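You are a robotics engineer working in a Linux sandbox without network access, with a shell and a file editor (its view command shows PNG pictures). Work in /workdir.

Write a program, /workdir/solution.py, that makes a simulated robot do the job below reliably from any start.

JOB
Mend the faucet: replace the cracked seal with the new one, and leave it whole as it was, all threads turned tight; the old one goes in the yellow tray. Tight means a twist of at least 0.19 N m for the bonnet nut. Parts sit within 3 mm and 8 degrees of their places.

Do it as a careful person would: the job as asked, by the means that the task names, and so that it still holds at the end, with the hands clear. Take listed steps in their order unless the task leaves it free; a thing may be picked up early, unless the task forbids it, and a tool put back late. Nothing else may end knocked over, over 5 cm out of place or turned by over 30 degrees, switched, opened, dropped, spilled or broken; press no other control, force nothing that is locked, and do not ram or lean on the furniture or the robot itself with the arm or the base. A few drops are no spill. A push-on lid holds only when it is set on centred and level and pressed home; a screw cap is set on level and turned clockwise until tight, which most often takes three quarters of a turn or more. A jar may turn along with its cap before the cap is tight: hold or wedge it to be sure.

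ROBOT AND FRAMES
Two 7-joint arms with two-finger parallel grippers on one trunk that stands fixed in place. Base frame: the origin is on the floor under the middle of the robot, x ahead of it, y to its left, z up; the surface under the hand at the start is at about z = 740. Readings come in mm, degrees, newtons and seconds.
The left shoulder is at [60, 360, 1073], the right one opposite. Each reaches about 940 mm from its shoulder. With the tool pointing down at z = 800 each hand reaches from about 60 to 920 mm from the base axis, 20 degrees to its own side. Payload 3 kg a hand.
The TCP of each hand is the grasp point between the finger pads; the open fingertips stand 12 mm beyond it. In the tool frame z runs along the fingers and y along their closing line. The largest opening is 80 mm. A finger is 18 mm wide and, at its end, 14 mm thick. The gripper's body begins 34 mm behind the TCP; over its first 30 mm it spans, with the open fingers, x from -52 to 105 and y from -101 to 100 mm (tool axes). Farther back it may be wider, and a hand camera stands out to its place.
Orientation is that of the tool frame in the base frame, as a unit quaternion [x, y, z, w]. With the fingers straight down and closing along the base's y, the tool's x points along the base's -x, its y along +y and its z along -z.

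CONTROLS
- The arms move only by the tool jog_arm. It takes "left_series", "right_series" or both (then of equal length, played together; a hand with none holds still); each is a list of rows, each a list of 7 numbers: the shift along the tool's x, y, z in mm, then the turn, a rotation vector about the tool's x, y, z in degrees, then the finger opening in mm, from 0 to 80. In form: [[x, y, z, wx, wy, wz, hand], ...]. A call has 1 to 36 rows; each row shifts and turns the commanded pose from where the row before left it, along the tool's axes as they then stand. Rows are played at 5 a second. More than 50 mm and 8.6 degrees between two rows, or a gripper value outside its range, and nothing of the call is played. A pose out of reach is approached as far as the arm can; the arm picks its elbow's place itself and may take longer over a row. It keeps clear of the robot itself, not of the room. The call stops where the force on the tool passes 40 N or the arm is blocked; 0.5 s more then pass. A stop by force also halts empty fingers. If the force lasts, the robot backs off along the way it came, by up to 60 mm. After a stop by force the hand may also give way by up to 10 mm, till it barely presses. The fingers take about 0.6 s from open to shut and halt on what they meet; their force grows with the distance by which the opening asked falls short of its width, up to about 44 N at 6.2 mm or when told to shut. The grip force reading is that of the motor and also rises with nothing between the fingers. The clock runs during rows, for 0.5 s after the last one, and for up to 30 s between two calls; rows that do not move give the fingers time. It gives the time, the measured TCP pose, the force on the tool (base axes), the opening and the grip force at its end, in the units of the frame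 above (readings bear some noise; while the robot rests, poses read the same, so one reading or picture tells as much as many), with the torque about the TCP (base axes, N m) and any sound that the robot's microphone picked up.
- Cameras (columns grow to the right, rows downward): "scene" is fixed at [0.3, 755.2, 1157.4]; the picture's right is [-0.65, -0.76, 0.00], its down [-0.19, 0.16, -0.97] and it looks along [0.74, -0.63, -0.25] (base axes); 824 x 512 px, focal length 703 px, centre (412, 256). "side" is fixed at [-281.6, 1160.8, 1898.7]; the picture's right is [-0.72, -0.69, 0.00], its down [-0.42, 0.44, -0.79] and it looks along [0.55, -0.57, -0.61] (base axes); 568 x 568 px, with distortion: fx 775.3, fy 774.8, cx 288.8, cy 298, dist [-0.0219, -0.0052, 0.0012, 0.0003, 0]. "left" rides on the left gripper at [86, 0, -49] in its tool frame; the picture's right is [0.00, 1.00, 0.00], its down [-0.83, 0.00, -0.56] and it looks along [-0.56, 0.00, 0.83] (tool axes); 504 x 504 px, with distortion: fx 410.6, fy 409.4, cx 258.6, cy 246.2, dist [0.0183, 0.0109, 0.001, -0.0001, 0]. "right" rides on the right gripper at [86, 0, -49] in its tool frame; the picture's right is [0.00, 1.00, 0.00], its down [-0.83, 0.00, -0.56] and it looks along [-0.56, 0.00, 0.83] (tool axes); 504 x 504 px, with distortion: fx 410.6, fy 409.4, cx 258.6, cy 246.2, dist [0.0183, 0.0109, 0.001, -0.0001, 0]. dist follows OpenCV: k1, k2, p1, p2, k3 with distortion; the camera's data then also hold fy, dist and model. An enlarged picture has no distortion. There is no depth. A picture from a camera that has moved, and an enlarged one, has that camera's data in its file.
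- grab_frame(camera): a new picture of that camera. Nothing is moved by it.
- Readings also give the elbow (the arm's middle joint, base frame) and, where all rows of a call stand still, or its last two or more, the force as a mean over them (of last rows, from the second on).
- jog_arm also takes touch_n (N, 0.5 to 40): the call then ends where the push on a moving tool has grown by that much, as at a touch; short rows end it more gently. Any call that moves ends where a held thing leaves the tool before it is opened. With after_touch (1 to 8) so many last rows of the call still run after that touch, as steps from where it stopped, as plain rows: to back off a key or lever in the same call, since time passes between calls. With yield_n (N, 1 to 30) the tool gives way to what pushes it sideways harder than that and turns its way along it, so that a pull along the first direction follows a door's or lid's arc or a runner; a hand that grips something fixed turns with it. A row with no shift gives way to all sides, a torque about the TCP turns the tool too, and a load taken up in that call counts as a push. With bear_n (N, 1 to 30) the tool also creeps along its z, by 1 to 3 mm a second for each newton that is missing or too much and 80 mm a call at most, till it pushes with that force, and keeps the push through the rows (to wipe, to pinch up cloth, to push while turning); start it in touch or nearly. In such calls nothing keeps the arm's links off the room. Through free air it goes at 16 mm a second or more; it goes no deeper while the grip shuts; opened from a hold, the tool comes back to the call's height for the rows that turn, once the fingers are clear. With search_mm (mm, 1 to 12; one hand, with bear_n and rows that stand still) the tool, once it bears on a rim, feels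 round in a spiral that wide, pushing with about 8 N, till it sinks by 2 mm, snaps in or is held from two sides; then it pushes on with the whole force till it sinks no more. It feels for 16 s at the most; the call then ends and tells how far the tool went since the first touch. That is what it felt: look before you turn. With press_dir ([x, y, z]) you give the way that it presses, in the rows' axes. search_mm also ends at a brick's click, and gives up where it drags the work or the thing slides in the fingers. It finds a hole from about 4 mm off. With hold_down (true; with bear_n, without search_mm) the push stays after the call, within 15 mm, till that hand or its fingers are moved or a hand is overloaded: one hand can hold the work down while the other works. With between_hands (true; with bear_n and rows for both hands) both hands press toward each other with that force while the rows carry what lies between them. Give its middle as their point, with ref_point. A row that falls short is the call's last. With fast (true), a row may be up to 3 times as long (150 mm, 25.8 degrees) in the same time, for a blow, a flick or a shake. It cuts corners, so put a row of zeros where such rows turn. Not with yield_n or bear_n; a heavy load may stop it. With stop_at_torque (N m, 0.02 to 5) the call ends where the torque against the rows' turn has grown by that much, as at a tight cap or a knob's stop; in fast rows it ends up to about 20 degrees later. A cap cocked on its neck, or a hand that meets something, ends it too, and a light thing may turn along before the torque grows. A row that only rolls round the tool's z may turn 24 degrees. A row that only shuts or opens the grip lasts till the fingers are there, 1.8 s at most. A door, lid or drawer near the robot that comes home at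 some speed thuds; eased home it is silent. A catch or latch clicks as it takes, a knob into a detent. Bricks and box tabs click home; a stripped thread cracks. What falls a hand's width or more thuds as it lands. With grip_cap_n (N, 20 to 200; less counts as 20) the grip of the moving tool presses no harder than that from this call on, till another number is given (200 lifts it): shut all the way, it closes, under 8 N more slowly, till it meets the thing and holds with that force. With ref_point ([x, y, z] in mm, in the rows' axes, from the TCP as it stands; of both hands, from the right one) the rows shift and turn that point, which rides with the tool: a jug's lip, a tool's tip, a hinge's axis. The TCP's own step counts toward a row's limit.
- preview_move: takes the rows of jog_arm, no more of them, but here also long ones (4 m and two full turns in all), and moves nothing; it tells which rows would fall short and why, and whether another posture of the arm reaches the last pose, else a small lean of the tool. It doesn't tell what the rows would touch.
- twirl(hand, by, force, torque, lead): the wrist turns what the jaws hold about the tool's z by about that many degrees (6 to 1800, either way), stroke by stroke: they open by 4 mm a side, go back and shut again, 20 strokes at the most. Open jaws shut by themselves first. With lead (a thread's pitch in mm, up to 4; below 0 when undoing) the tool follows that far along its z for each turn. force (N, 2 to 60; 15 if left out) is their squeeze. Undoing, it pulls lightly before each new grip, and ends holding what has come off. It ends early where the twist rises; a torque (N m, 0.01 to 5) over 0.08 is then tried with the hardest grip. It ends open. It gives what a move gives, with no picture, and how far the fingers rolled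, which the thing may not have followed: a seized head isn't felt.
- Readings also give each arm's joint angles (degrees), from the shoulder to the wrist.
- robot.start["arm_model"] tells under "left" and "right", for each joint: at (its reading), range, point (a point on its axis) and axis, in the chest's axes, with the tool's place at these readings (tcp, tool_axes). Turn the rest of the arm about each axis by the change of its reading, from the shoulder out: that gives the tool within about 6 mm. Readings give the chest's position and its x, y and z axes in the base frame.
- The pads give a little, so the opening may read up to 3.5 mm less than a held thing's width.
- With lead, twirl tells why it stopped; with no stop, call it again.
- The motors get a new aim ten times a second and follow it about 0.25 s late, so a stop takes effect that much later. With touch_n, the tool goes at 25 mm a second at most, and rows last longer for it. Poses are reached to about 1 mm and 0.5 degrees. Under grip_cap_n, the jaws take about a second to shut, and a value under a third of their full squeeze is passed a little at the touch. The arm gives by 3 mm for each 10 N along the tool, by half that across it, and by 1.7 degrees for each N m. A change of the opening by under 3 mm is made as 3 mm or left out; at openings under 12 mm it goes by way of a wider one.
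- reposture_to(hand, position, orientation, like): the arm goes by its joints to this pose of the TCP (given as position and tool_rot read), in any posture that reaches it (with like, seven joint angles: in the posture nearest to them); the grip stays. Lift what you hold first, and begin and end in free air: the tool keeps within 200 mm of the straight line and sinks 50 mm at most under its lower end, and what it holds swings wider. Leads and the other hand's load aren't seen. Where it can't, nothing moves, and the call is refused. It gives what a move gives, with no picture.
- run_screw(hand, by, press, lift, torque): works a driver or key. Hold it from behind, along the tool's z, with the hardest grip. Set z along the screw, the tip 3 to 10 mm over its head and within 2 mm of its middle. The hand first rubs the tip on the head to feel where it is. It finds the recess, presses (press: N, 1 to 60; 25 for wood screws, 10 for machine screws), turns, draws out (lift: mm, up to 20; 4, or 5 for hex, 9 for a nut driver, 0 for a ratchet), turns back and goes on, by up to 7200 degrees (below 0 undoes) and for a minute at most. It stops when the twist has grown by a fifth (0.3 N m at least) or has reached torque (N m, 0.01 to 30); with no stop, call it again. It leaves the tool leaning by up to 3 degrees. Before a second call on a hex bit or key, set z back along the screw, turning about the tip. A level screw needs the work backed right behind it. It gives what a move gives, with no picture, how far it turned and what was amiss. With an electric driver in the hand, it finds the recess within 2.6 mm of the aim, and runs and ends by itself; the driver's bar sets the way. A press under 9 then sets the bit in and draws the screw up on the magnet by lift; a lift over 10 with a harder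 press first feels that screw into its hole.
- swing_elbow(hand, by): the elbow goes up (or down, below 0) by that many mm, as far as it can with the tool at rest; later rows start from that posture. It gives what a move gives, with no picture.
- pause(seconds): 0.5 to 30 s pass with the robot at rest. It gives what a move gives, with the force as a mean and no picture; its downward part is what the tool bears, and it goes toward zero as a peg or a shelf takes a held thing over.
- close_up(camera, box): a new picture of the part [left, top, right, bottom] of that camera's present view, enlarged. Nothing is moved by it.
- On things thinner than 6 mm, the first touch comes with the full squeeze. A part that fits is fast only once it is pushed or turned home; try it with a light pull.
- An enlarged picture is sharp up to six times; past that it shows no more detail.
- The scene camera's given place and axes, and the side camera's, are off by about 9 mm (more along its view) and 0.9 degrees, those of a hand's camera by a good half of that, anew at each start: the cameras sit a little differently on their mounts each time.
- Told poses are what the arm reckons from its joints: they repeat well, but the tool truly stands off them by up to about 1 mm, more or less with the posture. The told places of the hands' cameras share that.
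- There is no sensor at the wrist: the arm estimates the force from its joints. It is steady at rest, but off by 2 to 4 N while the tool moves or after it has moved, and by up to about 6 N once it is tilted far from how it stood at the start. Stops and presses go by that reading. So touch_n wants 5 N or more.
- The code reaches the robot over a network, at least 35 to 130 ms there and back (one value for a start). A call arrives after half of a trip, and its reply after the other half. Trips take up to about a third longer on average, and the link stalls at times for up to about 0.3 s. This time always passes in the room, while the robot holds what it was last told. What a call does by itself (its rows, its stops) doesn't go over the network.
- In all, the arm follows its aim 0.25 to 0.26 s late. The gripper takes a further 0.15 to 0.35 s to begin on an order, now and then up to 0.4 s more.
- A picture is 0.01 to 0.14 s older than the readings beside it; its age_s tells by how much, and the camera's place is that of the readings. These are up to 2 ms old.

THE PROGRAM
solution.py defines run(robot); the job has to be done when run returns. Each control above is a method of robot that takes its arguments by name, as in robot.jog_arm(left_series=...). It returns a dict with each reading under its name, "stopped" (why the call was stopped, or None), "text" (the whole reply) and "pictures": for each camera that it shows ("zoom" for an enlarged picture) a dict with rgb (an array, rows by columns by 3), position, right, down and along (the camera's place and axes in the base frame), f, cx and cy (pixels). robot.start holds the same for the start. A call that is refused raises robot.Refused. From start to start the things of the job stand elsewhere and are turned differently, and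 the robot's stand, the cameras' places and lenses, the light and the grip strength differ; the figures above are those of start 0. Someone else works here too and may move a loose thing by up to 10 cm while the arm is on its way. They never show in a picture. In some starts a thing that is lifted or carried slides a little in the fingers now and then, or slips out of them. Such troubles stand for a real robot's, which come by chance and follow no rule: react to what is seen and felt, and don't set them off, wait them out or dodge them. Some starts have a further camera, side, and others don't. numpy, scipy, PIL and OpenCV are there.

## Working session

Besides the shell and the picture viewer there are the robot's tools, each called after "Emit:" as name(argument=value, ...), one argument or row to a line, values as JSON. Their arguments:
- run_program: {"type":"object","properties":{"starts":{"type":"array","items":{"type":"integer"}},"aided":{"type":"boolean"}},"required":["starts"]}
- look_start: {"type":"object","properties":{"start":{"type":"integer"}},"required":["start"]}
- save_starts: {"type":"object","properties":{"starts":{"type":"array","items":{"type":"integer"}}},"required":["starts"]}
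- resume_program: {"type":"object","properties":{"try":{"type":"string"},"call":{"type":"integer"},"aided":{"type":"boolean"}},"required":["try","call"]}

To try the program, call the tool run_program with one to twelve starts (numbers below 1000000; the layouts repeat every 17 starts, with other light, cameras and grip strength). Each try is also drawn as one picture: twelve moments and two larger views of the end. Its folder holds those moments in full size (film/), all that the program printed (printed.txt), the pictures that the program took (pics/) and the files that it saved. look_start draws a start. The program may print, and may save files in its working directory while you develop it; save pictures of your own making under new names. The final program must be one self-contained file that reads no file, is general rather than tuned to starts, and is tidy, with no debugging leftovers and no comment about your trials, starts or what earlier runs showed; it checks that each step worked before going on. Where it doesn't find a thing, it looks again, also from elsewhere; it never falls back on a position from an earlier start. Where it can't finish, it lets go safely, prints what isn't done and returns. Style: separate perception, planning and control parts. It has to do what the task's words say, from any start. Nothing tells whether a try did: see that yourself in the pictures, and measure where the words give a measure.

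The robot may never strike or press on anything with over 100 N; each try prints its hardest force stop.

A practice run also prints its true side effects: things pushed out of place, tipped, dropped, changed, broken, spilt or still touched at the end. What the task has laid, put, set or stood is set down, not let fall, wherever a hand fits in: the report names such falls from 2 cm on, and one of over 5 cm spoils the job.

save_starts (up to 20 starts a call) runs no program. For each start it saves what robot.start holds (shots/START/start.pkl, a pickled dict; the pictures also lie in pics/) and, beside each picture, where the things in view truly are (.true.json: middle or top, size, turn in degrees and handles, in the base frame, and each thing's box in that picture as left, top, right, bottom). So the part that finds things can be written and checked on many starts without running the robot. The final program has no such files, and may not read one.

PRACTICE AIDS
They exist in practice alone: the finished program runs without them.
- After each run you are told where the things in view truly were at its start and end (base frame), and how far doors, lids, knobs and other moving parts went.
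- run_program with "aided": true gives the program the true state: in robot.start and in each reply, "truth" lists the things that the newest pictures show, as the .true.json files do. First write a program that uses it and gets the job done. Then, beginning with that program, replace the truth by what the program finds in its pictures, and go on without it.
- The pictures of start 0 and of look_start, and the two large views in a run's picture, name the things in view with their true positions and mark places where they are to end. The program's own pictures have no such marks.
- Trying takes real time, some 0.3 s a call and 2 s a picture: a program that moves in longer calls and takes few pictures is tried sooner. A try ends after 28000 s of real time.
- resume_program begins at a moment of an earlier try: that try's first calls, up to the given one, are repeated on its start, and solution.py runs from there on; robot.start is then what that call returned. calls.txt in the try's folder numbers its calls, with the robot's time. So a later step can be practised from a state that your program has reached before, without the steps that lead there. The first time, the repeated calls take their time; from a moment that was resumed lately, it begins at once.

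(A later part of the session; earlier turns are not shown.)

```bash
cd /workdir; cat src/30_perception.py
```

```text
# ---------------------------------------------------------------- perception

# Each colour's range of greenness and of warmth, as log ratios counted from the table's own.
COLOURS = {
    "table": ((-0.045, 0.2), (-0.2, 0.25)),
    "grey": ((-0.25, -0.05), (-0.17, 0.33)),
    "navy": ((-0.25, 0.0), (-0.7, -0.13)),
    "blue": ((-0.3, 0.4), (-4.0, -0.55)),
    "red": ((-3.0, -0.35), (0.4, 4.0)),
    "brown": ((-0.25, 0.03), (0.3, 1.1)),
    "brass": ((0.06, 2.0), (0.5, 4.0)),
}
SHADES = {**{name: name for name in COLOURS}, "chrome": "grey"}
NUMBERS = {name: list(COLOURS).index(shade) for name, shade in SHADES.items()}


class Camera:
    """A hand's camera: how it sits off its told place, and the tint in which it shows the table."""

    def __init__(self):
        self.mount, self.cast = Pose(), None

    def balance(self, tints):
        """Takes the cast out of a picture's tints; the first picture has to show mostly table."""
        if self.cast is None:
            pixels = tints.reshape(-1, 2)
            self.cast = np.median(pixels[pixels[:, 0] > np.percentile(pixels[:, 0], 30)], axis=0)
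        return tints - self.cast


class View:
    """One picture freed of distortion, its camera's pose, and the fingers that stand in it."""

    def __init__(self, picture, camera, fingers=()):
        self.focus = np.array([picture["f"], picture.get("fy", picture["f"])])
        self.centre = np.array([picture["cx"], picture["cy"]])
        axes = np.transpose([picture["right"], picture["down"], picture["along"]])
        self.told = Pose(picture["position"], Rotation.from_matrix(axes).as_matrix())
        self.camera, self.fingers = self.told @ camera.mount, list(fingers)
        lens = np.eye(3)
        lens[[0, 1], [0, 1]], lens[:2, 2] = self.focus, self.centre
        rgb = cv2.undistort(np.float32(picture["rgb"]), lens, np.array(picture.get("dist", [0.0] * 5)))
        self.size = np.array(rgb.shape[1::-1])
        self.image = cv2.GaussianBlur(np.log(rgb + 30), (0, 0), 0.8)
        red, green, blue = cv2.split(np.log(cv2.GaussianBlur(rgb, (0, 0), 1.5) + 4))
        self.tints = camera.balance(np.dstack([green - (red + blue) / 2, red - blue]))
        hidden = [self.cover(pose.carry(solid.corners)) for shape, pose in self.fingers for solid in shape.solids]
        self.colours = {name: self.likeness(*ranges) * ~np.any(hidden, axis=0) for name, ranges in COLOURS.items()}

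    def likeness(self, greenness, warmth):
        """For each pixel, from 1 (well within these ranges) to -1."""
        low, high = np.transpose([greenness, warmth])
        within = np.minimum(self.tints - low, high - self.tints) / (0.02, 0.08)
        return np.float32(within.min(2).clip(-1, 1))

    def project(self, points):
        """The pixels of points, and how many pixels a millimetre spans there."""
        local = self.camera.local(points)
        depth = np.maximum(local[..., 2], 1e-3)
        return local[..., :2] / depth[..., None] * self.focus + self.centre, self.focus[0] / depth

    def holds(self, pixels):
        return ((pixels > 5) & (pixels < self.size - 6)).all(-1)

    def cover(self, corners):
        """The pixels that a convex solid with these corners covers, and a few more round them."""
        ahead = self.camera.local(corners)[:, 2] - 15
        front, back = corners[ahead > 0], corners[ahead <= 0]
        share = ahead[ahead > 0, None] / (ahead[ahead > 0, None] - ahead[ahead <= 0])
        cuts = front[:, None] + share[..., None] * (back - front[:, None])
        mask = np.zeros(self.size[::-1], np.uint8)
        if len(front):
            hull = cv2.convexHull(np.int32(self.project(np.vstack([front, *cuts]))[0]))
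            cv2.polylines(cv2.fillConvexPoly(mask, hull, 1), [hull], True, 1, 9)
        return mask > 0

    def nearest(self, things, rays):
        """How far each ray runs till it meets a finger or one of the placed shapes."""
        runs = [shape.hit(pose, self.camera.p, rays)[0] for shape, pose in [*self.fingers, *things]]
        return np.min([np.full(len(rays), np.inf), *runs], axis=0)


def sample(image, pixels):
    pixels = np.float32(pixels)
    return cv2.remap(image, pixels[..., 0], pixels[..., 1], cv2.INTER_LINEAR, borderMode=cv2.BORDER_REPLICATE)


class Outline:
    """A shape's visible edges in a view, each point paired with the sharp edge nearest to it."""

    def __init__(self, view, shape, pose, others, reach):
        points, directions = shape.edges(pose, view.camera.p)
        sight = pose.carry(points) - view.camera.p
        pixels, scale = view.project(pose.carry(points))
        seen = view.holds(pixels)
        seen[seen] = (view.nearest([(shape, pose), *others], unit(sight[seen]))
                      > np.linalg.norm(sight[seen], axis=1) - 0.5)
        self.view, self.points = view, points[seen]
        pixels, scale = pixels[seen], scale[seen]
        along = unit(view.project(pose.carry(self.points + directions[seen]))[0] - pixels)
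        self.normals = along[:, ::-1] * (1, -1)
        self.targets, self.weights = pixels, np.zeros(len(pixels))
        if len(pixels):
            spread = np.maximum(reach * scale, 1.5)
            offsets, self.weights = self.search(pixels, along, spread)
            self.targets = pixels + self.normals * offsets[:, None]
        self.grain = np.maximum(0.15 * scale, 0.5)

    def search(self, pixels, along, spread):
        """Looks across the edges; a shadow's soft border is told from a thing's by its width."""
        half = int(min(2.5 * spread.max(), 50)) + 6
        steps = np.arange(-half, half + 1)
        across = pixels[:, None] + self.normals[:, None] * steps[:, None]
        profiles = np.mean([sample(self.view.image, across + along[:, None] * k) for k in (-2, 0, 2)], axis=0)
        slopes = np.gradient(profiles, axis=1)
        soft = cv2.GaussianBlur(slopes, (17, 1), 4.0)
        tint = slopes - slopes.mean(2, keepdims=True)
        strength = np.linalg.norm(slopes - soft + 1.5 * tint, axis=2) * ((slopes * (slopes - soft)).sum(2) > 0)
        before, here, after = strength[:, :-2], strength[:, 1:-1], strength[:, 2:]
        merit = (here / (here + 0.04) * np.exp(-(steps[1:-1] / spread[:, None]) ** 2 / 2)
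                 * (here >= before) * (here > after) * self.view.holds(across[:, 1:-1]))
        best = np.arange(len(pixels)), merit.argmax(1)
        before, here, after = before[best], here[best], after[best]
        finer = (after - before) / (2 * np.maximum(2 * here - before - after, 1e-6))
        return steps[1:-1][best[1]] + finer.clip(-1, 1), (merit[best] > 0) * here ** 2 / (here ** 2 + 0.025 ** 2)

    def misses(self, pose):
        pixels = self.view.project(pose.carry(self.points))[0]
        return ((pixels - self.targets) * self.normals).sum(1) / self.grain


def fit_outline(views, shape, pose, slack, others=(), reaches=(3.0, 2.0, 1.2, 0.8, 0.5), axes=np.eye(3)):
    """Draws a pose onto the edges in the views; slack is how far it may shift and turn along the axes.
    Returns the pose and the share of its edges that the pictures bear out."""
    def posed(by):
        shift, twist = (by * slack).reshape(2, 3) @ axes.T
        return pose.turned(twist, pose.carry(shape.middle)).moved(shift)

    def misses(by):
        place = posed(by)
        return np.concatenate([outline.misses(place) for outline in outlines])

    change, ones = np.zeros(6), np.eye(6)
    for reach in reaches:
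        outlines = [Outline(view, shape, posed(change), others, reach) for view in views]
        trust = np.concatenate([outline.weights for outline in outlines])
        for _ in range(3):
            miss = misses(change)
            slopes = np.transpose([(misses(change + step) - miss) / 1e-3 for step in ones * 1e-3])
            weighted = slopes.T * 0.1 * trust / (1 + (miss / (3 * reach)) ** 2) ** 2
            change = change - np.linalg.solve(weighted @ slopes + ones, weighted @ miss + change)
    return posed(change), trust @ np.exp(-(misses(change) / 2.5) ** 2) / max(len(trust), 30)


def best(fits):
    return max(fits, key=lambda fit: fit[1])


class Evidence:
    """A view's colours, less what the things already known account for."""

    def __init__(self, view, known):
        self.view, self.known = view, known
        maps = {name: image.copy() for name, image in view.colours.items()}
        for shape, pose in known:
            for solid in shape.solids:
                covered = view.cover(pose.carry(solid.corners))
                names = [SHADES[solid.colour]] if solid.colour else ["grey", "navy", "brown"]
                for name in names + ["navy"] * (solid.colour == "chrome"):
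                    np.maximum(maps["table"], view.colours[name], out=maps["table"], where=covered)
                    np.minimum(maps[name], 0, out=maps[name], where=covered)
        self.maps = np.pad([maps[name] for name in COLOURS], ((0, 0), (1, 1), (1, 1)))

    def at(self, points, colours):
        """How well each point shows the colour of that number; 0 outside the picture."""
        pixels = (self.view.project(points)[0] + 1.5).clip(0, self.view.size + 1).astype(int)
        return self.maps[colours, pixels[..., 1], pixels[..., 0]]

    def merit(self, shape, pose, shifts):
        """For each shift of the pose: does the shape show its colours, with the table's round it?"""
        eye, middle = self.view.camera.p, pose.carry(shape.middle)
        pixel, scale = self.view.project(middle)
        if scale > 20 or (np.abs(pixel - self.view.centre) > self.view.size / 2 + scale * shape.radius).any():
            return np.zeros(len(shifts))
        side = np.linspace(-1.25, 1.25, 36) * shape.radius
        sheet = np.stack([*np.meshgrid(side, side), np.zeros((36, 36))], -1).reshape(-1, 3)
        rays = unit(Pose(middle, turn(swing(UP, unit(eye - middle)))).carry(sheet) - eye)
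        runs, solids, normals = shape.hit(pose, eye, rays)
        inside = np.isfinite(runs)
        around = (cv2.dilate(np.uint8(inside.reshape(36, 36)), np.ones((5, 5))).ravel() > 0) & ~inside
        runs[~inside] = np.linalg.norm(middle - eye)
        colours = np.array([solid.colour or "" for solid in shape.solids])[solids]
        mirrored = rays[:, 2] - 2 * (rays * normals).sum(1) * normals[:, 2]
        inside &= (colours != "") & ((colours != "chrome") | (mirrored > 0.15))
        weights = 0.7 * inside / max(inside.sum(), 1) + 0.3 * around / max(around.sum(), 1)
        used = np.flatnonzero(weights)
        used = used[self.view.nearest(self.known, rays[used]) > runs[used] - 8]
        numbers = [NUMBERS[colours[i] if inside[i] else "table"] for i in used]
        points = eye + rays[used] * runs[used, None]
        return self.at(points + shifts[:, None], np.array(numbers, int)) @ weights[used]


def square(half, count):
    """A level grid of shifts."""
    side = np.linspace(-half, half, count)
    return np.array([(x, y, 0) for x in side for y in side])


def level_grid(bounds, z):
    xs, ys = (np.arange(low, high, 5.0) for low, high in zip(*bounds))
    return np.stack(np.meshgrid(xs, ys, z, indexing="ij"), -1)[:, :, 0]


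def table_bounds(views):
    """The lowest and the highest x and y of the table top, as far as the views show it."""
    grid = level_grid([(0, -1200), (1500, 1200)], TABLE)
    shown = np.max([Evidence(view, []).at(grid, NUMBERS["table"]) for view in views], axis=0) > 0.5
    _, patches = cv2.connectedComponents(cv2.morphologyEx(np.uint8(shown), cv2.MORPH_OPEN, np.ones((9, 9))))
    top = grid[patches == np.bincount(patches.ravel())[1:].argmax() + 1, :2]
    return np.percentile(top, (0.3, 99.7), axis=0)


def likely_places(evidence, thing, bounds, count):
    """The places within the bounds where the most of the thing's colour is unaccounted for."""
    grid, size = level_grid(bounds, TABLE + min(thing.shape.middle[2], 40)), min(thing.shape.radius, 150)
    shown = np.max([item.at(grid, NUMBERS[thing.colour]) for item in evidence], axis=0).clip(0)
    shown = cv2.GaussianBlur(shown, (0, 0), size / 15, borderType=cv2.BORDER_CONSTANT)
    places = []
    while len(places) < count and shown.max() > 0.05:
        places.append(grid.reshape(-1, 3)[shown.argmax()])
        shown[np.linalg.norm(grid - places[-1], axis=2) < 1.2 * size] = 0
    return places


def match_colours(evidence, shape, guesses, span, turn_span):
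    """Slides and turns the guesses to where the colours agree best; gives (pose, merit), best first."""
    def slid(pose, shifts):
        merit = sum(item.merit(shape, pose, shifts) for item in evidence)
        return pose.moved(shifts[merit.argmax()]), merit.max()

    fits = sorted((slid(guess, square(span, 15)) for guess in guesses), key=lambda fit: -fit[1])[:5]
    for share in (0.5, 0.25, 0.12):
        fits = [best(slid(pose.turned(UP * angle, pose.carry(shape.middle)), square(span * share / 2, 7))
                     for angle in {-share * turn_span, 0.0, share * turn_span}) for pose, _ in fits]
    return sorted(fits, key=lambda fit: -fit[1])[:3]


def fit_thing(views, thing, guesses, slack, known):
    """The best fit of a thing from any of the guesses, turned about its axis as its marks show."""
    reaches = np.array([4.0, 2.5, 1.5, 0.9, 0.5]) * max(thing.shape.radius / 80, 1)
    pose, support = best(fit_outline(views, thing.shape, guess, slack, known, reaches) for guess in guesses)
    spins = [fit_outline(views, thing.shape, spun, slack, known, reaches[2:]) for spun in thing.spun(pose)]
    return best([(pose, support + 0.005), *spins])


def colour_merit(evidence, thing, pose):
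    return max(item.merit(thing.shape, pose, np.zeros((1, 3)))[0] for item in evidence)


def fit_resting(evidence, thing, guesses):
    """Fits a thing that rests near one of the guesses, and scores it by its edges and its colours.
    Several views may also show that a part lies propped on something."""
    views, known = [item.view for item in evidence], evidence[0].known
    slack = (5, 5, 0.5, 0.3, 0.3, 10) if abs(guesses[0].R[2, 2]) > 0.999 else (5, 5, 1.5, 5, 5, 10)
    pose, support = fit_thing(views, thing, guesses, slack, known)
    if len(views) > 1 and isinstance(thing, Part):
        propped, more = fit_outline(views, thing.shape, pose, (5, 5, 4, 12, 12, 12), known, (6, 4, 2, 1, 0.5))
        if more > support + 0.12 and thing.shape.lowest(propped) > TABLE - 2:
            pose, support = propped, more
    return pose, support * colour_merit(evidence, thing, pose)


def identify(views, thing, known, bounds, level=TABLE):
    """Where within the bounds the thing most likely rests, and its score there."""
    evidence = [Evidence(view, known) for view in views]
    places, matches = likely_places(evidence, thing, bounds, 3), []
    for rest in thing.rests:
        guesses = [pose for place in places for pose in thing.postures(rest, place, level)]
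        matches += match_colours(evidence, thing.shape, guesses, min(0.8 * thing.shape.radius, 120), 20)
    least = 0.6 * max([merit for _, merit in matches], default=0)
    return best([(None, 0.0), *(fit_resting(evidence, thing, thing.both_ways(pose))
                                for pose, merit in matches if merit > least)])


def track(view, thing, known):
    """The pose and score of a thing that should rest about where it was seen or put."""
    evidence = [Evidence(view, known)]
    nearby, _ = match_colours(evidence, thing.shape, [thing.pose], 14, 8)[0]
    return fit_resting(evidence, thing, [thing.pose, nearby])


def fit_stacked(views, part, guesses, known, slack=(0.5, 0.5, 3, 2, 2, 6)):
    """The pose and score of a part on the faucet; its score is nil where the colours speak against it."""
    pose, support = fit_thing(views, part, guesses, slack, known)
    return pose, support * (colour_merit([Evidence(view, known) for view in views], part, pose) > -0.05)


def identify_stacked(views, part, seat, known):
    """The pose and score of a part that may lie anyhow on its seat, also well off the middle."""
    headings = np.arange(0, 360, 30) if part.period == 360 else [0]
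    guesses = [pose.turned(UP * heading) for pose in part.perches(seat) for heading in headings]
    shifted = match_colours([Evidence(view, known) for view in views], part.shape, guesses, 20, 0)
    return fit_stacked(views, part, guesses + [pose for pose, _ in shifted], known, (2, 2, 4, 8, 8, 12))


def fit_held(view, part, pose, known):
    """The pose and score of a part that should be in the fingers, but may have slid down in them. One picture
    tells little of its distance: only a hard part's clear shift toward the camera or away is believed."""
    def fit(play):
        return best(fit_outline([view], part.shape, pose.raised(height), (3, play, 3, 3, 3, 5), known, axes=axes)
                    for height in (0, -4, -9))

    axes = turn(UP * view.camera.heading)
    slid = fit(0.1)
    free = slid if part.squeeze else fit(3)
    return free if abs((free[0].p - pose.p) @ axes[:, 1]) > 2.5 and free[1] > slid[1] + 0.1 else slid


def calibrate(views, shape, pose, slack):
    """From one camera's views of an upright shape from several sides: the camera's true mount, the
    shape's pose (slack is how far it may shift), and how well the pictures bear them out."""
    def posed(by):
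        mount = Pose(by[:3] * (4, 4, 6), turn(by[3:6] * 0.45))
        return mount, pose.turned(UP * by[6] * slack / 3).moved((*by[7:] * slack, 0))

    def misses(by):
        mount, place = posed(by)
        return np.concatenate([by, *(weight * ((told @ mount).carry(points) - place.carry(anchors)).ravel()
                                     for told, points, weight in sightings)])

    anchors = np.array([(-40, -40, 20), (40, -40, 170), (40, 40, 20), (-40, 40, 170)])
    change = np.zeros(9)
    for _ in range(2):
        mount, place = posed(change)
        sightings = []
        for view in views:
            view.camera = view.told @ mount
            guesses = place, match_colours([Evidence(view, [])], shape, [place], 20, 0)[0][0]
            own, support = best(fit_outline([view], shape, guess, (8, 8, 8, 0.3, 0.3, 1), (), (7, 5, 3, 2, 1.2, 0.7))
                                for guess in guesses)
            weight = 1400 * support ** 3 / np.linalg.norm(own.p - view.camera.p)
            sightings.append((view.told, view.camera.local(own.carry(anchors)), weight))
        change = least_squares(misses, change, loss="soft_l1").x
    mount, place = posed(change)
    for view in views:
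        view.camera = view.told @ mount
    return mount, place, fit_outline(views, shape, place, np.zeros(6), (), [0.7])[1]
```

```bash
cd /workdir; cat src/40_planning.py
```

```text
# ------------------------------------------------------------------ planning

HOVER = 45.0
LEANS = (0, 20, 35, -20, 45, -30, 52, -38, -45, 60)
# The leans, the step between headings and the clearance with which grasps are sought, ever more closely.
UPRIGHT = ([0], 15, 1.5)
SEARCHES = ((LEANS, 15, 7), (LEANS, 15, 1.5), (sorted(range(-44, 61, 3), key=abs), 5, 1.5))


def facing(target, heading, distance, lean):
    """The tool pose whose camera has the target in the middle of its picture."""
    pose = tool_pose(target, heading, lean)
    return pose.moved(-pose.R @ (CAMERA + distance * np.array([-0.56, 0, 0.83])))


def backed(pose, distance=HOVER):
    return pose @ Pose((0, 0, -distance))


def fingertip_at(point, heading, lean, side):
    """The pose of the wide open hand that has the end of one finger at that point."""
    pose = tool_pose(point, heading, lean) @ Pose((0, -47 * side, -12))
    return pose.raised(point[2] - FINGER.lowest(pose))


def fanned(step):
    """Turns from none to a half turn, to either side by turns."""
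    return sorted(np.arange(step - 180, 181, step), key=abs)


class Reach:
    """One arm's build: the tool poses it can take, and the straight ways between them."""

    UPPER_ARM, FOREARM, STRETCH = 327.0, 393.0, 717.0

    def __init__(self, start, side):
        chest = Pose(start["chest position"], np.transpose(start["chest axes"]))
        self.shoulder = chest.carry(start["arm_model"][side]["point"][0])
        self.inward = 1.0 if side == "right" else -1.0
        self.middle_roll = np.mean(start["arm_model"][side]["range"][-1])
        self.posture = list(start["arm_model"][side]["at"])
        self.rest = tool_pose(self.shoulder + (420, 30 * self.inward, 175), 180, 14)

    def angles(self, pose):
        """The tool's heading, counted within the wrist's range, and its lean as a rotation vector."""
        lean = swing(-UP, pose.R[:, 2])
        rough = bearing(pose.p - self.shoulder) + 180 + 45 * self.inward + self.roll(pose)
        return rough + wrap(bearing(turn(-lean) @ pose.R[:, 0]) - rough), lean

    def joints(self, pose):
        """The places of the wrist and the elbow, with the elbow up."""
        along, flange = pose.R[:, 2], pose.carry((0, 0, -207))
        elbow = self.shoulder
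        for _ in range(2):
            wrist = flange + 88 * unit(np.cross(np.cross(along, elbow - flange), along))
            span = np.linalg.norm(wrist - self.shoulder)
            outward = unit(wrist - self.shoulder)
            out = min((span ** 2 + self.UPPER_ARM ** 2 - self.FOREARM ** 2) / (2 * span), self.UPPER_ARM)
            elbow = (self.shoulder + out * outward
                     + np.sqrt(max(self.UPPER_ARM ** 2 - out ** 2, 0)) * unit(UP - outward * outward[2]))
        return wrist, elbow

    def roll(self, pose):
        """How far the last joint stands from the middle of its range at that tool pose."""
        return wrap(bearing(pose.local(self.joints(pose)[0])) - 45 * self.inward)

    def relaxed(self, pose):
        """Whether the wrist is bent well down at that tool pose, with the forearm twisted little."""
        flange = pose.carry((0, 0, -207))
        forward, aside = unit(flange - self.joints(pose)[1]), unit(np.cross(UP, flange - self.shoulder))
        along, down, across = pose.R[:, 2] @ np.transpose([forward, np.cross(aside, forward), aside])
        return bearing((along, down)) > 18 and abs(bearing((down, across))) < 54

    def limbs(self, pose, gap):
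        """The shapes and poses of the arm at that tool pose; None if it cannot take the pose."""
        if (np.linalg.norm(pose.carry((0, 0, -207)) - self.shoulder) > self.STRETCH + 88
                or HAND.lowest(pose) < TABLE + 4):
            return None
        wrist, elbow = self.joints(pose)
        if not 230 < np.linalg.norm(wrist - self.shoulder) < self.STRETCH:
            return None
        along = unit(elbow - wrist)
        inner = self.inward * unit(np.cross(pose.R[:, 2], wrist - pose.p))
        limbs = [*fingers(pose, gap), (HAND, pose), (WRIST, Pose(wrist, turn(swing(UP, inner)))),
                 (FOREARM, Pose(wrist, np.transpose([inner, np.cross(along, inner), along])))]
        return limbs if min(shape.lowest(place) for shape, place in limbs) > TABLE + 0.5 else None

    def path(self, corners, step, turn_step=7.0):
        """Poses along straight legs through the corners, easing in and out of each leg."""
        poses = []
        for a, b in zip(corners, corners[1:]):
            (heading_a, lean_a), (heading_b, lean_b) = self.angles(a), self.angles(b)
            rows = max(np.linalg.norm(b.p - a.p) / step,
                       (abs(heading_b - heading_a) + np.linalg.norm(lean_b - lean_a)) / turn_step)
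            shares = np.ones(int(np.ceil(rows + 1e-6)) + (rows > 1))
            shares[[0, -1]] = 0.5
            for s in np.cumsum(shares) / shares.sum():
                level = tool_pose(a.p + s * (b.p - a.p), heading_a + s * (heading_b - heading_a))
                poses.append(level.turned(lean_a + s * (lean_b - lean_a)))
        return poses


class Planner:
    """Chooses one arm's ways, viewpoints, grasps and places, with the other arm at rest.
    A load is a part and its pose in the tool's frame."""

    def __init__(self, bench, reach, other):
        self.bench, self.reach = bench, reach
        self.other_arm, self.missed = other.limbs(other.rest, 80), []

    def elbow_room(self, pose):
        """Whether the elbow keeps off the side wall. The arm swings it outward to spare a wrist that is rolled far."""
        reach, bounds = self.reach, self.bench.bounds
        room = np.inf if bounds is None else np.abs(reach.joints(pose)[1][1] - bounds[:, 1]).min()
        return room > 150 + max(reach.inward * reach.roll(pose), 0) ** 2 / 170

    def handy(self, pose):
        """Whether the pose lies ahead, leaves the wrist room to roll, bend and rise, and was not missed before."""
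        reach = self.reach
        return (abs(bearing(pose.p - reach.shoulder)) < 65 and abs(reach.roll(pose)) < 155 and reach.relaxed(pose)
                and np.linalg.norm((reach.joints(pose)[0] - reach.shoulder)[:2]) > 240 and self.elbow_room(pose)
                and not any(pose.near(goal, 70, 25) for goal in self.missed))

    def free(self, pose, gap, load=None, margin=1.5, but=None):
        """Whether the arm can take the pose with itself and its load clear of all else."""
        limbs = self.reach.limbs(pose, gap)
        if limbs is None:
            return False
        limbs += [(load[0].shape, pose @ load[1])] if load else []
        obstacles = self.bench.known(but) + self.other_arm
        return not any(shape.meets(place, *obstacle, margin) for shape, place in limbs for obstacle in obstacles)

    def clear_of(self, pose, gap, load):
        """The nearest pose with room round it: straight back if the hand is empty, or else straight up."""
        ways = [UP] if load else [-pose.R[:, 2], UP]
        poses = (pose.moved(way * distance) for way, distance in product(ways, range(0, 130, 4)))
        return next((pose for pose in poses if self.free(pose, gap, load, 7)), pose.moved(ways[0] * HOVER))

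    def route(self, start, goal, gap, load, distance):
        """The corners of a short, low way to the goal that keeps that distance; None if there is none."""
        @cache
        def leg(a, b):
            for pose in self.reach.path([a, b], 16.0, 9.0)[::-1]:
                room = min(np.linalg.norm(pose.p - end.p) for end in (start, goal))
                if load and load[0].shape.lowest(pose @ load[1]) < TABLE + min(room / 3, 15) - 2:
                    return False
                if not self.free(pose, gap, load, min(room / 4 - 1, distance)):
                    return False
            return True

        def climb(way):
            """Steps upward, and aside where something overhangs."""
            for _ in range(9):
                steps = (way[-1].raised(25).moved(shift) for shift in sorted(square(18, 3), key=np.linalg.norm))
                way += islice((pose for pose in steps if leg(way[-1], pose)), 1)
            return way[1:]

        def exits(end):
            back = backed(end, 70)
            return [[], [back], climb([end]), *([end.raised(rise)] for rise in rises),
                    *([back, back.raised(rise)] for rise in rises if end.R[2, 2] > -0.99)]

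        def length(corners):
            return np.linalg.norm(np.diff([corner.p for corner in corners], axis=0), axis=1).sum()

        rises = (20, 45, 75, 110, 150, 200, 260, 330)
        ways = [[start, *out, *via, *into[::-1], goal]
                for via, out, into in product(([], [self.reach.rest]), exits(start), exits(goal))]
        return next((way[1:] for way in sorted(ways, key=length) if all(map(leg, way, way[1:]))), None)

    def sees(self, pose, target, but=None):
        """Whether nothing that stands beside the target hides it from the camera at that tool pose."""
        eye = pose.carry(CAMERA)
        return all(shape.hit(place, eye, unit(target - eye)[None])[0][0] > np.linalg.norm(target - eye) - 15
                   for shape, place in self.bench.known(but) if np.linalg.norm((place.p - target)[:2]) > 20)

    def viewpoint(self, target, side, distances):
        """A free pose with an open sight of the target, or None; side is counted from the shoulder's."""
        for lean, distance in product((5, 20, -15), distances):
            pose = facing(target, bearing(self.reach.shoulder - target) + side, distance, lean)
            if self.handy(pose) and self.free(pose, 80, margin=20) and self.sees(pose, target):
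                return pose
        return None

    def opening(self, part, pose, grasp, clearance=1.5):
        """An opening with which the hand gets to and from that grasp of the part at that pose."""
        def passes(tool, gap):
            return (self.free(tool, gap, margin=clearance, but=part)
                    and not any(shape.meets(place, part.shape, pose, 0) for shape, place in fingers(tool, gap)))

        gaps = (part.opening, part.width + 11) if self.handy(grasp) else ()
        return next((gap for gap in gaps if all(passes(backed(grasp, back), gap) for back in (0, 20, HOVER))), None)

    def grasps(self, part, pose, leans=LEANS, step=15, clearance=1.5):
        """The free grasps of a part at that pose, each with its opening, the easiest first."""
        axis, usual = pose.R[:, 2], self.bench.faucet.pose.heading
        if abs(axis[2]) < 0.9:
            headings = bearing(axis) + fanned(180)
        else:
            headings = pose.heading + fanned(90) if part is self.bench.handle else usual + fanned(step)
        if part.fitted:
            leans, headings = [0], [*headings, *(bearing(axis) + fanned(180))]
        return self.tried(part, pose, part.grips, leans, headings, clearance)

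    def plain_grasps(self, part, pose):
        """The grasps that fitting takes: from straight above, and square to the part's key."""
        usual = self.bench.faucet.pose.heading
        headings = pose.heading + np.arange(0, 360, part.key) if part.period > 1 else usual + fanned(15)
        return self.tried(part, pose, part.grips[:1], [0], headings if pose.R[2, 2] > 0.99 else [])

    def tried(self, part, pose, heights, leans, headings, clearance=1.5):
        usual = self.bench.faucet.pose.heading
        headings = sorted(headings, key=lambda heading: abs(wrap(heading - usual - 3)))
        for height, lean, heading in product(heights, leans, headings):
            grasp = tool_pose(pose.carry(UP * height), heading, lean)
            grasp = grasp.raised(max(self.bench.level(grasp.p) + 1.4 - FINGER.lowest(grasp), 0))
            gap = self.opening(part, pose, grasp, clearance)
            if gap and not HAND.meets(grasp, part.shape, pose, 1.5):
                yield grasp, gap

    def slides(self, part, takers):
        """Groups of short shifts over the table for a hemmed-in part. First come those that bring it to where one
        of the takers can grasp it, then steps toward the roomiest such place, or away from the faucet's stand."""
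        def open_way(shift):
            poses = (part.pose.moved(unit(shift) * run) for run in np.linspace(8, np.linalg.norm(shift), 8))
            return not any(part.shape.meets(pose, *other, -1) for pose in poses for other in self.bench.known(but=part))

        def helps(shift):
            return any(any(taker.grasps(part, part.pose.moved(shift), range(-30, 56, 5), 10)) for taker in takers)

        def cut(shift, run):
            return unit(shift) * min(np.linalg.norm(shift), run)

        faucet = self.bench.faucet.pose
        shifts = (turn(UP * way) @ faucet.R[:, 0] * run for run, way in product((15, 27, 40, 55, 75, 110), fanned(15)))
        good = sorted(islice(filter(helps, filter(open_way, shifts)), 12),
                      key=lambda shift: -sum(map(helps, shift + square(4, 2))))
        yield [cut(shift, 42) for shift in good]
        away = (part.middle - faucet.p) * (1, 1, 0)
        goals = good[:1] + [unit(away) * 145 - away] * int(np.linalg.norm(away) < 137)
        steps = (turn(UP * aside) @ cut(goal, run) for goal, aside, run in product(goals, fanned(15)[:7], (42, 28, 14)))
        yield from ([step] for step in filter(open_way, steps))

    def pushes(self, part, shift, heading):
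        """First and last tool poses for pushing a part from behind, with the side of a finger so headed."""
        ahead = unit(shift)
        rear = ((part.pose.carry(part.shape.corners) - part.middle) @ ahead).min()
        point = Pose(part.middle + ahead * (rear - 12)).at_height(self.bench.level(part.middle) + 2).p
        end = point + shift + 3 * ahead
        for lean, turned, side in product((0, 15, -15, 25, -25, 33, 42), heading + fanned(90), (1, -1)):
            yield (fingertip_at(point, turned, lean, side),
                   (fingertip_at(end, turned, lean + more, side) for more in (0, 12, 25, 35, -12, -25)))

    def drags(self, part, shift, heading):
        """First and last tool poses for dragging a part with a fingertip that presses on its top."""
        ahead, above = unit(shift), part.pose.carry(UP * part.shape.high[2] / 2) + UP * 100
        top = above - UP * (part.shape.hit(part.pose, above, -UP[None])[0][0] - 3)
        for lean, offset, turned, side in product((0, 15, -15, 28), (0, 11, 19), heading + fanned(30), (1, -1)):
            low_edge = turn(UP * turned)[:, 0] * -8 * np.sign(lean)
            first = fingertip_at(top + ahead * offset * (0.6 if lean else 1) - low_edge, turned, lean, side)
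            yield first, [first.moved(shift + 8 * ahead)]

    def stroke(self, part, shift, askew, dip):
        """A free push or, with a dip, a free drag: the tool's first pose, the opening, and its last pose."""
        for first, lasts in (self.drags if dip else self.pushes)(part, shift, bearing(shift) + askew):
            for last in lasts if self.handy(first) and self.free(first, 80, margin=0.5) else ():
                way = [backed(last), backed(first), *self.reach.path([last.raised(-dip), first.raised(-dip)], 12)]
                if self.handy(last) and all(self.free(pose, 80, margin=0.5, but=part) for pose in way):
                    return first, 80, last
        return None

    def placing(self, load, orientation, spot):
        """The tool pose, so turned, that rests the load on the spot, with the opening to leave it by."""
        part, held = load
        tool = Pose(R=orientation)
        tool = tool.moved(spot - (tool @ held).carry(part.shape.middle))
        tool = tool.raised(spot[2] - min(part.shape.lowest(tool @ held), FINGER.lowest(tool) - 1.4))
        lifted = tool.raised(5)
        gap = self.free(lifted, part.width, load, but=part) and self.opening(part, lifted @ held, lifted)
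        return (tool, gap) if gap else None

    def spots(self, part, taker):
        """Clear places on the table, those near the faucet and handy for the arms first."""
        def room(spot):
            return min(-cv2.pointPolygonTest(outline, spot[:2], True) for outline in outlines)

        def cost(spot):
            return np.linalg.norm(spot - anchors, axis=1) @ (1, 0.3, 0.3) + 6 * max(115 - room(spot), 0)

        anchors = [self.bench.faucet.pose.p, self.reach.shoulder, taker.reach.shoulder]
        outlines = [cv2.convexHull(np.float32(pose.carry(shape.corners)[:, :2]))
                    for shape, pose in self.bench.known(but=part)]
        grid = level_grid(self.bench.bounds + [(120, 0), (0, 0)], TABLE)[::6, ::6].reshape(-1, 3)
        return sorted((spot for spot in grid if room(spot) > 70), key=cost)[:40]

    def can_go_on(self, part, pose, rest):
        """Whether there is the grasp that a part in that rest needs next: one to fit it, one to lay it on its
        side if it is upside down, or one to stand it up."""
        def approaches(*leans):
            return (grasp.R[:, 2] @ pose.R for grasp, _ in self.grasps(part, pose, leans, clearance=7))

        if rest is STANDING:
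            return all(any(self.plain_grasps(part, pose.turned(UP * error))) for error in (0, 12, -12))
        if pose.R[2, 2] < -0.5:
            return any(abs(across) > 0.3 for _, across, _ in approaches(-20, 45))
        return any(along < -0.55 for _, _, along in approaches(45, -45, 35, -38))

    def parking(self, load, heading, taker, rest=STANDING, give=0):
        """A placing on the table in that rest, from which the taker can go on. To spare the tool a steep lean,
        the part is left to right itself by as much as it can, and by give degrees more."""
        part, held = load
        up = held.R @ part.upward(rest, -held.R[2])
        if up[2] > -0.85:
            up = turn(unit(swing(up, -UP)) * (part.rights_itself * (1 if rest is STANDING else 0.5) + give)) @ up
        if up[2] > 0.1 or up[0] < -0.75:
            return None
        for spot, side in product(self.spots(part, taker), fanned(45)):
            level = tool_pose(spot, heading + side)
            placing = self.placing(load, level.turned(swing(level.R @ up, UP)).R, spot)
            if placing and taker.can_go_on(part, part.settled(placing[0] @ held, TABLE), rest):
                return placing
        return None

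    def discarding(self, load):
        """A placing in the tray, as level and as near its middle as the arm can reach."""
        shifts = sorted(product((0, 28, -28), (0, 14, -14), [4.5]), key=np.linalg.norm)
        for lean, shift, side in product((0, 15, -15, 28, 40), shifts, fanned(20)):
            spot = self.bench.tray.pose.carry(shift)
            level = tool_pose(spot, bearing(self.reach.shoulder - spot) + side, lean)
            placing = self.placing(load, level.R, spot)
            if placing and self.reach.limbs(placing[0].moved(12 * unit(spot - self.reach.shoulder)), placing[1]):
                return placing
        return None

    def seating(self, load):
        """The tool pose that has the load on its seat, turned as it fits."""
        (part, held), faucet = load, self.bench.faucet.pose
        seat = upright(faucet.carry(UP * part.seat.p[2]), faucet.heading)
        askew = wrap((seat @ held.inverse()).heading - faucet.heading)
        return seat.turned(UP * (wrap(askew, part.key) - askew)) @ held.inverse()
```

```bash
cd /workdir; cat src/50_control.py src/60_skills.py
```

```text
# ------------------------------------------------------------------- control

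class Trouble(Exception):
    """A step went otherwise than planned; looking again and retrying may mend it. patience is how often
    the same trouble may come before the step is given up."""

    patience = 9


class Missing(Trouble):
    """A search of the whole table did not turn a thing up."""

    patience = 3


class Bump(Trouble):
    """An arm met something that it did not expect."""


class Arm:
    """One arm and its camera. It keeps the pose last commanded (aim) beside the measured one (pose)."""

    def __init__(self, robot, side, planner):
        self.robot, self.side, self.plan, self.reach = robot, side, planner, planner.reach
        self.camera, self.load, self.gap, self.astray = Camera(), None, 80.0, False
        self.read(robot.start)
        self.aim = self.pose

    def read(self, reply):
        rotation = Rotation.from_quat(reply[self.side + "_tool_rot"]).as_matrix()
        self.pose = Pose(reply[self.side + "_position"], rotation)
        self.width = reply[self.side + "_finger_gap"]
        _, _, upper_twist, _, lower_twist, bend, roll = reply[self.side + "_joint angles"]
        self.roll = self.reach.inward * (self.reach.middle_roll - roll)
        self.contorted = abs(upper_twist) > 65 or abs(lower_twist) > 90 or bend < -10
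        return reply["stopped"]

    def look(self):
        picture = self.robot.grab_frame(camera=self.side)["pictures"][self.side]
        return View(picture, self.camera, fingers(self.pose, self.width))

    def play(self, poses, **options):
        """Goes through the poses, one row each; returns why it stopped early, if it did."""
        for first in range(0, len(poses), 36):
            goals = poses[first:first + 36]
            steps = [a.inverse() @ b for a, b in zip([self.aim, *goals], goals)]
            rows = [[*step.p.tolist(), *turn_vector(step.R).tolist(), float(self.gap)] for step in steps]
            stopped = self.read(self.robot.jog_arm(**{self.side + "_series": rows}, **options))
            self.aim = self.pose if stopped else goals[-1]
            if stopped:
                if "blocked" in stopped:
                    self.miss(poses[-1])
                return stopped
        return None

    def miss(self, goal):
        self.aim, self.astray = self.pose, True
        self.plan.missed.append(goal)

    def check_arrival(self):
        if not self.pose.near(self.aim, 6, 3):
            self.miss(self.aim)
            raise Trouble("the arm fell short of its goal")

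    def move(self, *goals, step=35.0):
        """Moves through free air, and lets the aim follow what the arm then measures."""
        poses = self.reach.path([self.aim, *goals], step)
        if self.touching(self.play(poses)):
            raise Bump(f"the {self.side} arm met something on its way")
        self.check_arrival()
        miss, twist = self.pose.p - self.aim.p, turn_vector(self.pose.R @ self.aim.R.T)
        self.aim = self.aim.turned(0.3 * twist).moved(miss * (0.8 if len(poses) * step > 80 else 0.3))

    @staticmethod
    def touching(stopped):
        if stopped and "left the tool" in stopped:
            raise Trouble("the part slipped out of the fingers")
        return bool(stopped)

    def feel(self, goal, force, step=3.0):
        """Moves straight to the goal till it touches; returns whether it did."""
        return self.touching(self.play(self.reach.path([self.aim, goal], step), touch_n=force))

    def shove(self, goal):
        """Goes straight to the goal for as long as what is in the way yields. The aim leads the tool by
        a few millimetres only, which bounds the force and gives a wedged soft part time to creep."""
        way, passed = self.reach.path([self.aim, goal], 0.2), -1
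        while (reached := np.argmin([np.linalg.norm(pose.p - self.pose.p) for pose in way])) > passed:
            passed = reached
            if self.play([way[min(reached + 40, len(way) - 1)]] * 30):
                return

    def search(self):
        """Bears down with what it holds, and feels round in a small spiral till that sinks in."""
        self.touching(self.play([self.aim] * 3, bear_n=8, search_mm=3))
        self.aim = self.pose

    def grip(self, gap):
        """Drives the fingers to an opening and returns the one they come to. A touch too light to hold
        stops them; as they can make no small step, they then begin anew, for a little less."""
        for less in np.arange(0, 3, 0.5):
            self.gap = max(gap - less, 0)
            if not self.play([self.aim] * 2):
                break
            if abs(self.width - gap) < 3:
                self.gap = min(gap + 8, 80)
                self.play([self.aim] * 2)
        return self.width

    def unwind(self):
        self.play([self.aim @ upright((0, 0, 0), np.sign(self.roll) * angle) for angle in range(8, 97, 8)])

    def twirl(self, **options):
        """Turns what is between the fingers; returns why it ended. The wrist needs room for the first stroke."""
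        if abs(self.roll) > 130:
            self.unwind()
        stopped = self.read(self.robot.twirl(hand=self.side, **options)) or ""
        self.aim, self.gap = self.pose, min(self.width, 80.0)
        if "passed its limit" in stopped or "blocked" in stopped:
            raise Bump(f"the {self.side} arm met something while it turned")
        return stopped

    def withdraw(self):
        """Gets the hand and its load out from between things, and unwinds a wrist that a twirl left wound up."""
        if not self.plan.free(self.aim, self.width, self.load, 4):
            self.move(self.plan.clear_of(self.aim, self.width, self.load), step=15)
        if abs(self.roll - self.reach.roll(self.aim)) > 180 and not self.contorted:
            self.unwind()

    def travel(self, goal, gap=None):
        """Goes to the goal round whatever is in the way; an empty hand opens to gap meanwhile."""
        self.withdraw()
        self.gap = gap or self.gap
        gap = self.width if self.load else max(self.gap, self.width)
        for distance, step in ((15, 25 if self.load else 35), (4, 10)):
            way = self.plan.route(self.aim, goal, gap, self.load, distance)
            if way:
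                return self.move(*way, step=step)
        self.plan.missed.append(goal)
        raise Trouble(f"the {self.side} hand has no free way to its goal")

    def retire(self):
        """Goes to the rest pose, and by its joints into the posture that it began with.
        A contorted arm may not get through a turn of the tool, so it rises as it is."""
        rest = self.reach.rest
        high = Pose((self.aim.p + rest.p) / 2, self.aim.R).at_height(rest.p[2] - 150)
        for goal in (high, self.aim.raised(150)) if self.contorted else (rest, high):
            with suppress(Trouble):
                self.travel(goal, None if self.load else 80)
                break
        if self.pose.p[2] < TABLE + 200:
            raise Trouble(f"the {self.side} hand does not get clear of the table")
        self.read(self.robot.reposture_to(hand=self.side, position=rest.p.tolist(), like=self.reach.posture,
                                          orientation=Rotation.from_matrix(rest.R).as_quat().tolist()))
        self.aim, self.astray = self.pose, False


class Skills:
    """Looking for things, taking them and setting them down, each with its checks."""

    SEEN, FITS = 0.22, 0.45

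    def __init__(self, robot):
        self.robot, self.bench = robot, Bench()
        left, right = Reach(robot.start, "left"), Reach(robot.start, "right")
        self.left = Arm(robot, "left", Planner(self.bench, left, right))
        self.right = Arm(robot, "right", Planner(self.bench, right, left))
        self.arms, self.busy = (self.left, self.right), self.left

    def go(self, arm, goal, gap=None):
        """Sends one arm to the goal, with the other at rest."""
        if self.busy is not arm:
            self.busy.retire()
            self.busy = arm
        arm.travel(goal, gap)

    def look_from(self, arm, pose):
        self.go(arm, pose, 80)
        return arm.look()

    def lookouts(self):
        """High poses from which the hands together see the whole table, then others at a slant."""
        middle = (self.left.reach.rest.p + self.right.reach.rest.p) / 2
        yield self.right, self.right.reach.rest
        yield self.left, self.left.reach.rest
        yield self.left, tool_pose(middle + (80, 40, 0), 180, 14)
        for side, ahead, across in product((0, 70, -70), (280, -80), (140, 420, -100, -300)):
            yield from islice(self.viewpoints(Pose(middle + (ahead, across, 0)).at_height(TABLE).p,
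                                              [side], (520, 430)), 1)

    def viewpoints(self, target, sides, distances):
        choices = ((arm, arm.plan.viewpoint(target, side, distances)) for arm, side in product(self.arms, sides))
        return (choice for choice in choices if choice[1])

    def close_looks(self, target, count, distances=(230, 330)):
        """So many views of the target from near by, from different sides."""
        return [self.look_from(*choice) for choice in islice(self.viewpoints(target, fanned(60), distances), count)]

    @staticmethod
    def recognise(fit, views, thing, *where):
        """Fits each shape that the thing may have, and leaves it with the one that fits best."""
        fits = []
        for shape in thing.shapes:
            thing.shape = shape
            fits.append((*fit(views, thing, *where), shape))
        pose, score, thing.shape = best(fits)
        return pose, score

    def find_on_faucet(self, part):
        seat = self.bench.seat(part)
        views = self.close_looks(seat.carry(part.shape.middle), 2)
        pose, score = self.recognise(identify_stacked, views, part, seat, self.bench.known())
        if score > self.FITS:
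            part.found(pose, fitted=True)

    def find_on_table(self, thing, least):
        """Searches first round the place where the thing was lost, then all over. What seems to be
        the thing has to pass a close look; least is the score that will do where both looks agree."""
        bench, mistaken = self.bench, []
        first = self.close_looks(Pose(thing.middle).at_height(TABLE).p, 1, (380, 300))
        for view in chain(first, (self.look_from(arm, pose) for arm, pose in self.lookouts())):
            bounds = table_bounds([view]) + [(15, 15), (-15, -15)]
            rough, score = self.recognise(identify, [view], thing, bench.known() + mistaken, bounds)
            if score > self.SEEN / 2:
                mistaken.append((thing.shape, rough))
                place = rough.carry(thing.shape.middle)
                views = self.close_looks(place, 2) if within(place, bounds) and within(place, bench.bounds) else []
                if views:
                    pose, score = self.recognise(identify, views, thing, bench.known(),
                                                 place[:2] + [(-60, -60), (60, 60)], bench.level(place))
                    agrees = pose and np.linalg.norm(pose.carry(thing.shape.middle) - place) < 8
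                    if score > (least if agrees else 1.2 * self.SEEN):
                        thing.found(pose)
                        return

    def find(self, thing):
        """Searches for a lost thing, first where it is more likely to have ended. At last a fainter
        likeness will do, since chrome that mirrors the table hardly stands out from it."""
        searches = [partial(self.find_on_table, least=share * self.SEEN) for share in (0.8, 0.5)]
        if self.bench.seat_is_open(thing):
            afar = np.linalg.norm((thing.middle - self.bench.faucet.pose.p)[:2]) > 90
            searches.insert(int(afar), self.find_on_faucet)
        for search in searches:
            search(thing)
            if thing.pose is not None:
                return
        raise Missing(f"the {thing.name} is nowhere to be seen")

    def measure(self, view, thing, hidden=()):
        """Checks a thing's place in a view; returns by how much that had to change."""
        known = [*self.bench.known(but=thing), *hidden]
        if thing.fitted:
            pose, score = fit_stacked([view], thing, [thing.pose, *thing.perches(self.bench.seat(thing))], known)
        else:
            pose, score = track(view, thing, known)
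        shift = np.linalg.norm(pose.carry(thing.shape.middle) - thing.middle)
        if score < (self.FITS if thing.fitted else self.SEEN / 2 if shift < 3 else self.SEEN):
            thing.lose()
            raise Trouble(f"the {thing.name} is not where it should be")
        thing.pose = thing.alike(pose, thing.pose)
        return shift

    def verify(self, thing):
        for view in self.close_looks(thing.middle, 1):
            self.measure(view, thing)

    def check_hold(self, arm):
        """Looks how the part now sits in the fingers."""
        part, held = arm.load
        pose, score = fit_held(arm.look(), part, arm.pose @ held, self.bench.known())
        touched = all(shape.meets(place, part.shape, pose, 4) for shape, place in fingers(arm.pose, arm.width))
        if score < self.FITS * (1 if part.squeeze else 0.8) or arm.width < part.width - 6 or not touched:
            raise Trouble(f"the {part.name} is not in the fingers as it should be")
        arm.load = part, part.alike(arm.pose.inverse() @ pose, held)

    def reach_for(self, arm, part, choose):
        """Brings the open fingers round a part; choose gives the grasp for its present pose.
        A loose part has to be seen twice in the same place, since someone may be moving it."""
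        choice = choose()
        if choice and not arm.plan.sees(backed(choice[0]), part.middle, part):
            self.verify(part)
            choice = choose()
        for looks in range(6):
            if choice is None:
                break
            self.go(arm, backed(choice[0]), choice[1])
            shift = self.measure(arm.look(), part) if arm.plan.sees(arm.aim, part.middle, part) else 0
            steady = part.fitted or looks > 0 and shift < 1.5
            choice = choose()
            if choice and steady and backed(choice[0]).near(arm.aim, 5, 20):
                self.go(arm, backed(choice[0], HOVER - 10), choice[1])
                if arm.feel(choice[0], 8, step=5):
                    arm.plan.missed += [] if part.fitted else [choice[0]]
                    raise Bump(f"the fingers touched something on their way to the {part.name}")
                arm.check_arrival()
                return choice
        raise Trouble(f"the {part.name} offers no steady grasp")

    def take(self, arm, part, pull=40):
        """Closes the fingers on the part and eases it off what it rests or sticks on, or else leaves it."""
        held = arm.pose.inverse() @ part.pose
        arm.grip(part.squeeze)
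        grasp, arm.load = arm.pose, (part, held)
        part.put(None)
        try:
            if abs(arm.width - part.width + 1) > 4:
                raise Trouble(f"the fingers did not close on the {part.name}")
            if arm.feel(arm.aim.raised(16), pull, step=2):
                raise Trouble(f"the {part.name} does not come away")
            if arm.plan.sees(arm.pose, arm.pose.carry(held.carry(part.shape.middle))):
                self.check_hold(arm)
        except Trouble:
            with suppress(Trouble):
                arm.feel(grasp, 6)
            self.let_go(arm, part.opening)
            part.lose()
            raise

    def let_go(self, arm, gap, fitted=False):
        """Stops pressing, opens the fingers and backs off; the part is taken to stay where it was."""
        (part, held), arm.load = arm.load, None
        part.put(arm.pose @ held, fitted)
        arm.play([arm.pose.raised(0.5)])
        arm.grip(gap)
        arm.move(backed(arm.aim), step=12)

    def set_down(self, arm, choose):
        """Lowers the load till it touches and lets go; choose gives the placing for the present hold."""
        part = arm.load[0]
        for tool, gap in filter(None, (choose() for _ in range(4))):
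            held = arm.load[1]
            self.go(arm, tool.raised(25))
            self.check_hold(arm)
            if arm.load[1].near(held, 2, 4):
                arm.move(tool.raised(10), step=8)
                if arm.feel(tool.raised(-5), 6, step=2) and arm.pose.p[2] > tool.p[2] + 6:
                    raise Trouble(f"something is under the {part.name}")
                self.let_go(arm, gap)
                part.pose = part.settled(part.pose, self.bench.level(part.middle))
                self.measure(arm.look(), part)
                return
        raise Trouble(f"there is no place for the {part.name}")

    def park(self, arm, taker, rest=STANDING):
        def choose():
            plan = partial(arm.plan.parking, arm.load, arm.aim.heading, taker.plan, rest)
            return plan() or plan(give=5)

        self.set_down(arm, choose)

    def put_aside(self, arm):
        """Empties a hand whose hold is in doubt; what it held has to be looked for afresh."""
        part = arm.load[0]
        if arm.grip(0) > 3:
            with suppress(Trouble):
                self.check_hold(arm)
            choices = (arm.plan.parking(arm.load, arm.aim.heading, arm.plan, rest) for rest in part.rests)
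            for tool, _ in islice(filter(None, choices), 1):
                self.go(arm, tool.raised(30))
        self.lower_and_leave(arm)

    def lower_and_leave(self, arm):
        """Lowers whatever is in the fingers till it bears on something, and lets go."""
        part = arm.load[0]
        if arm.width > 3:
            arm.feel(arm.aim.at_height(TABLE + 12), 8)
        self.let_go(arm, part.opening)
        part.lose()

    def dislodge(self, part):
        """Works a hemmed-in part out with a fingertip; a push is surer than a drag, and a square one runs truest."""
        groups = [] if part.fitted else self.left.plan.slides(part, [arm.plan for arm in self.arms])
        ways = (way for shifts in groups for way in product((0, 3), shifts, (0, 10, -10), self.arms))
        for dip, shift, askew, arm in ways:
            if arm.plan.stroke(part, shift, askew, dip):
                first, _, last = self.reach_for(arm, part, lambda: arm.plan.stroke(part, shift, askew, dip))
                if dip:
                    arm.feel(first.raised(-10), 5, step=1.5)
                    arm.play([arm.pose.raised(-dip - 0.5)] * 2)
                arm.shove(last.raised(arm.aim.p[2] - first.p[2]))
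                part.pose = part.pose.moved(shift - unit(shift) * np.linalg.norm(last.p - arm.pose.p))
                arm.move(backed(arm.pose), step=12)
                return self.verify(part)
        part.lose()
        raise Trouble(f"neither hand can get at the {part.name}")

    def shift(self, part, taker, searches=(UPRIGHT,), rests=(STANDING,)):
        """Sets a part down at a clear spot, in the first way that either hand can; returns whether one can."""
        def choose():
            return next(((grasp, gap) for grasp, gap in arm.plan.grasps(part, part.pose, *search) if arm.plan.parking(
                (part, grasp.inverse() @ part.pose), grasp.heading, taker.plan, rest)), None)

        for search, rest, arm in product(searches, rests, self.arms):
            if choose():
                self.reach_for(arm, part, choose)
                self.take(arm, part)
                self.park(arm, taker, rest)
                return True
        return False

    def make_ready(self, part, taker):
        """Moves and turns a part, or the parts that crowd it, till the taker has a plain grasp of it."""
        crowd = (other for other in self.bench.loose_near(part.middle, 110) if other is not part
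                 and not any(any(arm.plan.grasps(part, part.pose, *UPRIGHT)) for arm in self.arms))
        for _ in range(6):
            if any(taker.plan.plain_grasps(part, part.pose)):
                return
            if not (self.shift(part, taker) or any(self.shift(other, self.left) for other in crowd)
                    or self.shift(part, taker, SEARCHES, part.rests)):
                self.dislodge(part)
        raise Trouble(f"the {part.name} does not come to stand within reach")

    def reach_plainly(self, arm, part):
        self.make_ready(part, arm)
        self.reach_for(arm, part, lambda: next(arm.plan.plain_grasps(part, part.pose), None))

    def regain(self, bumped):
        """Straightens and empties the busy arm, checks what it may have bumped, and finds what was lost."""
        arm = self.busy
        suspects = self.bench.loose_near(arm.pose.p, 160, self.bench.tray) if bumped else ()
        if arm.contorted or arm.astray and not arm.load:
            arm.retire()
        if arm.load:
            self.put_aside(arm)
        for thing in suspects:
            with suppress(Trouble):
                self.verify(thing)
        for thing in self.bench.lost():
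            self.find(thing)
```

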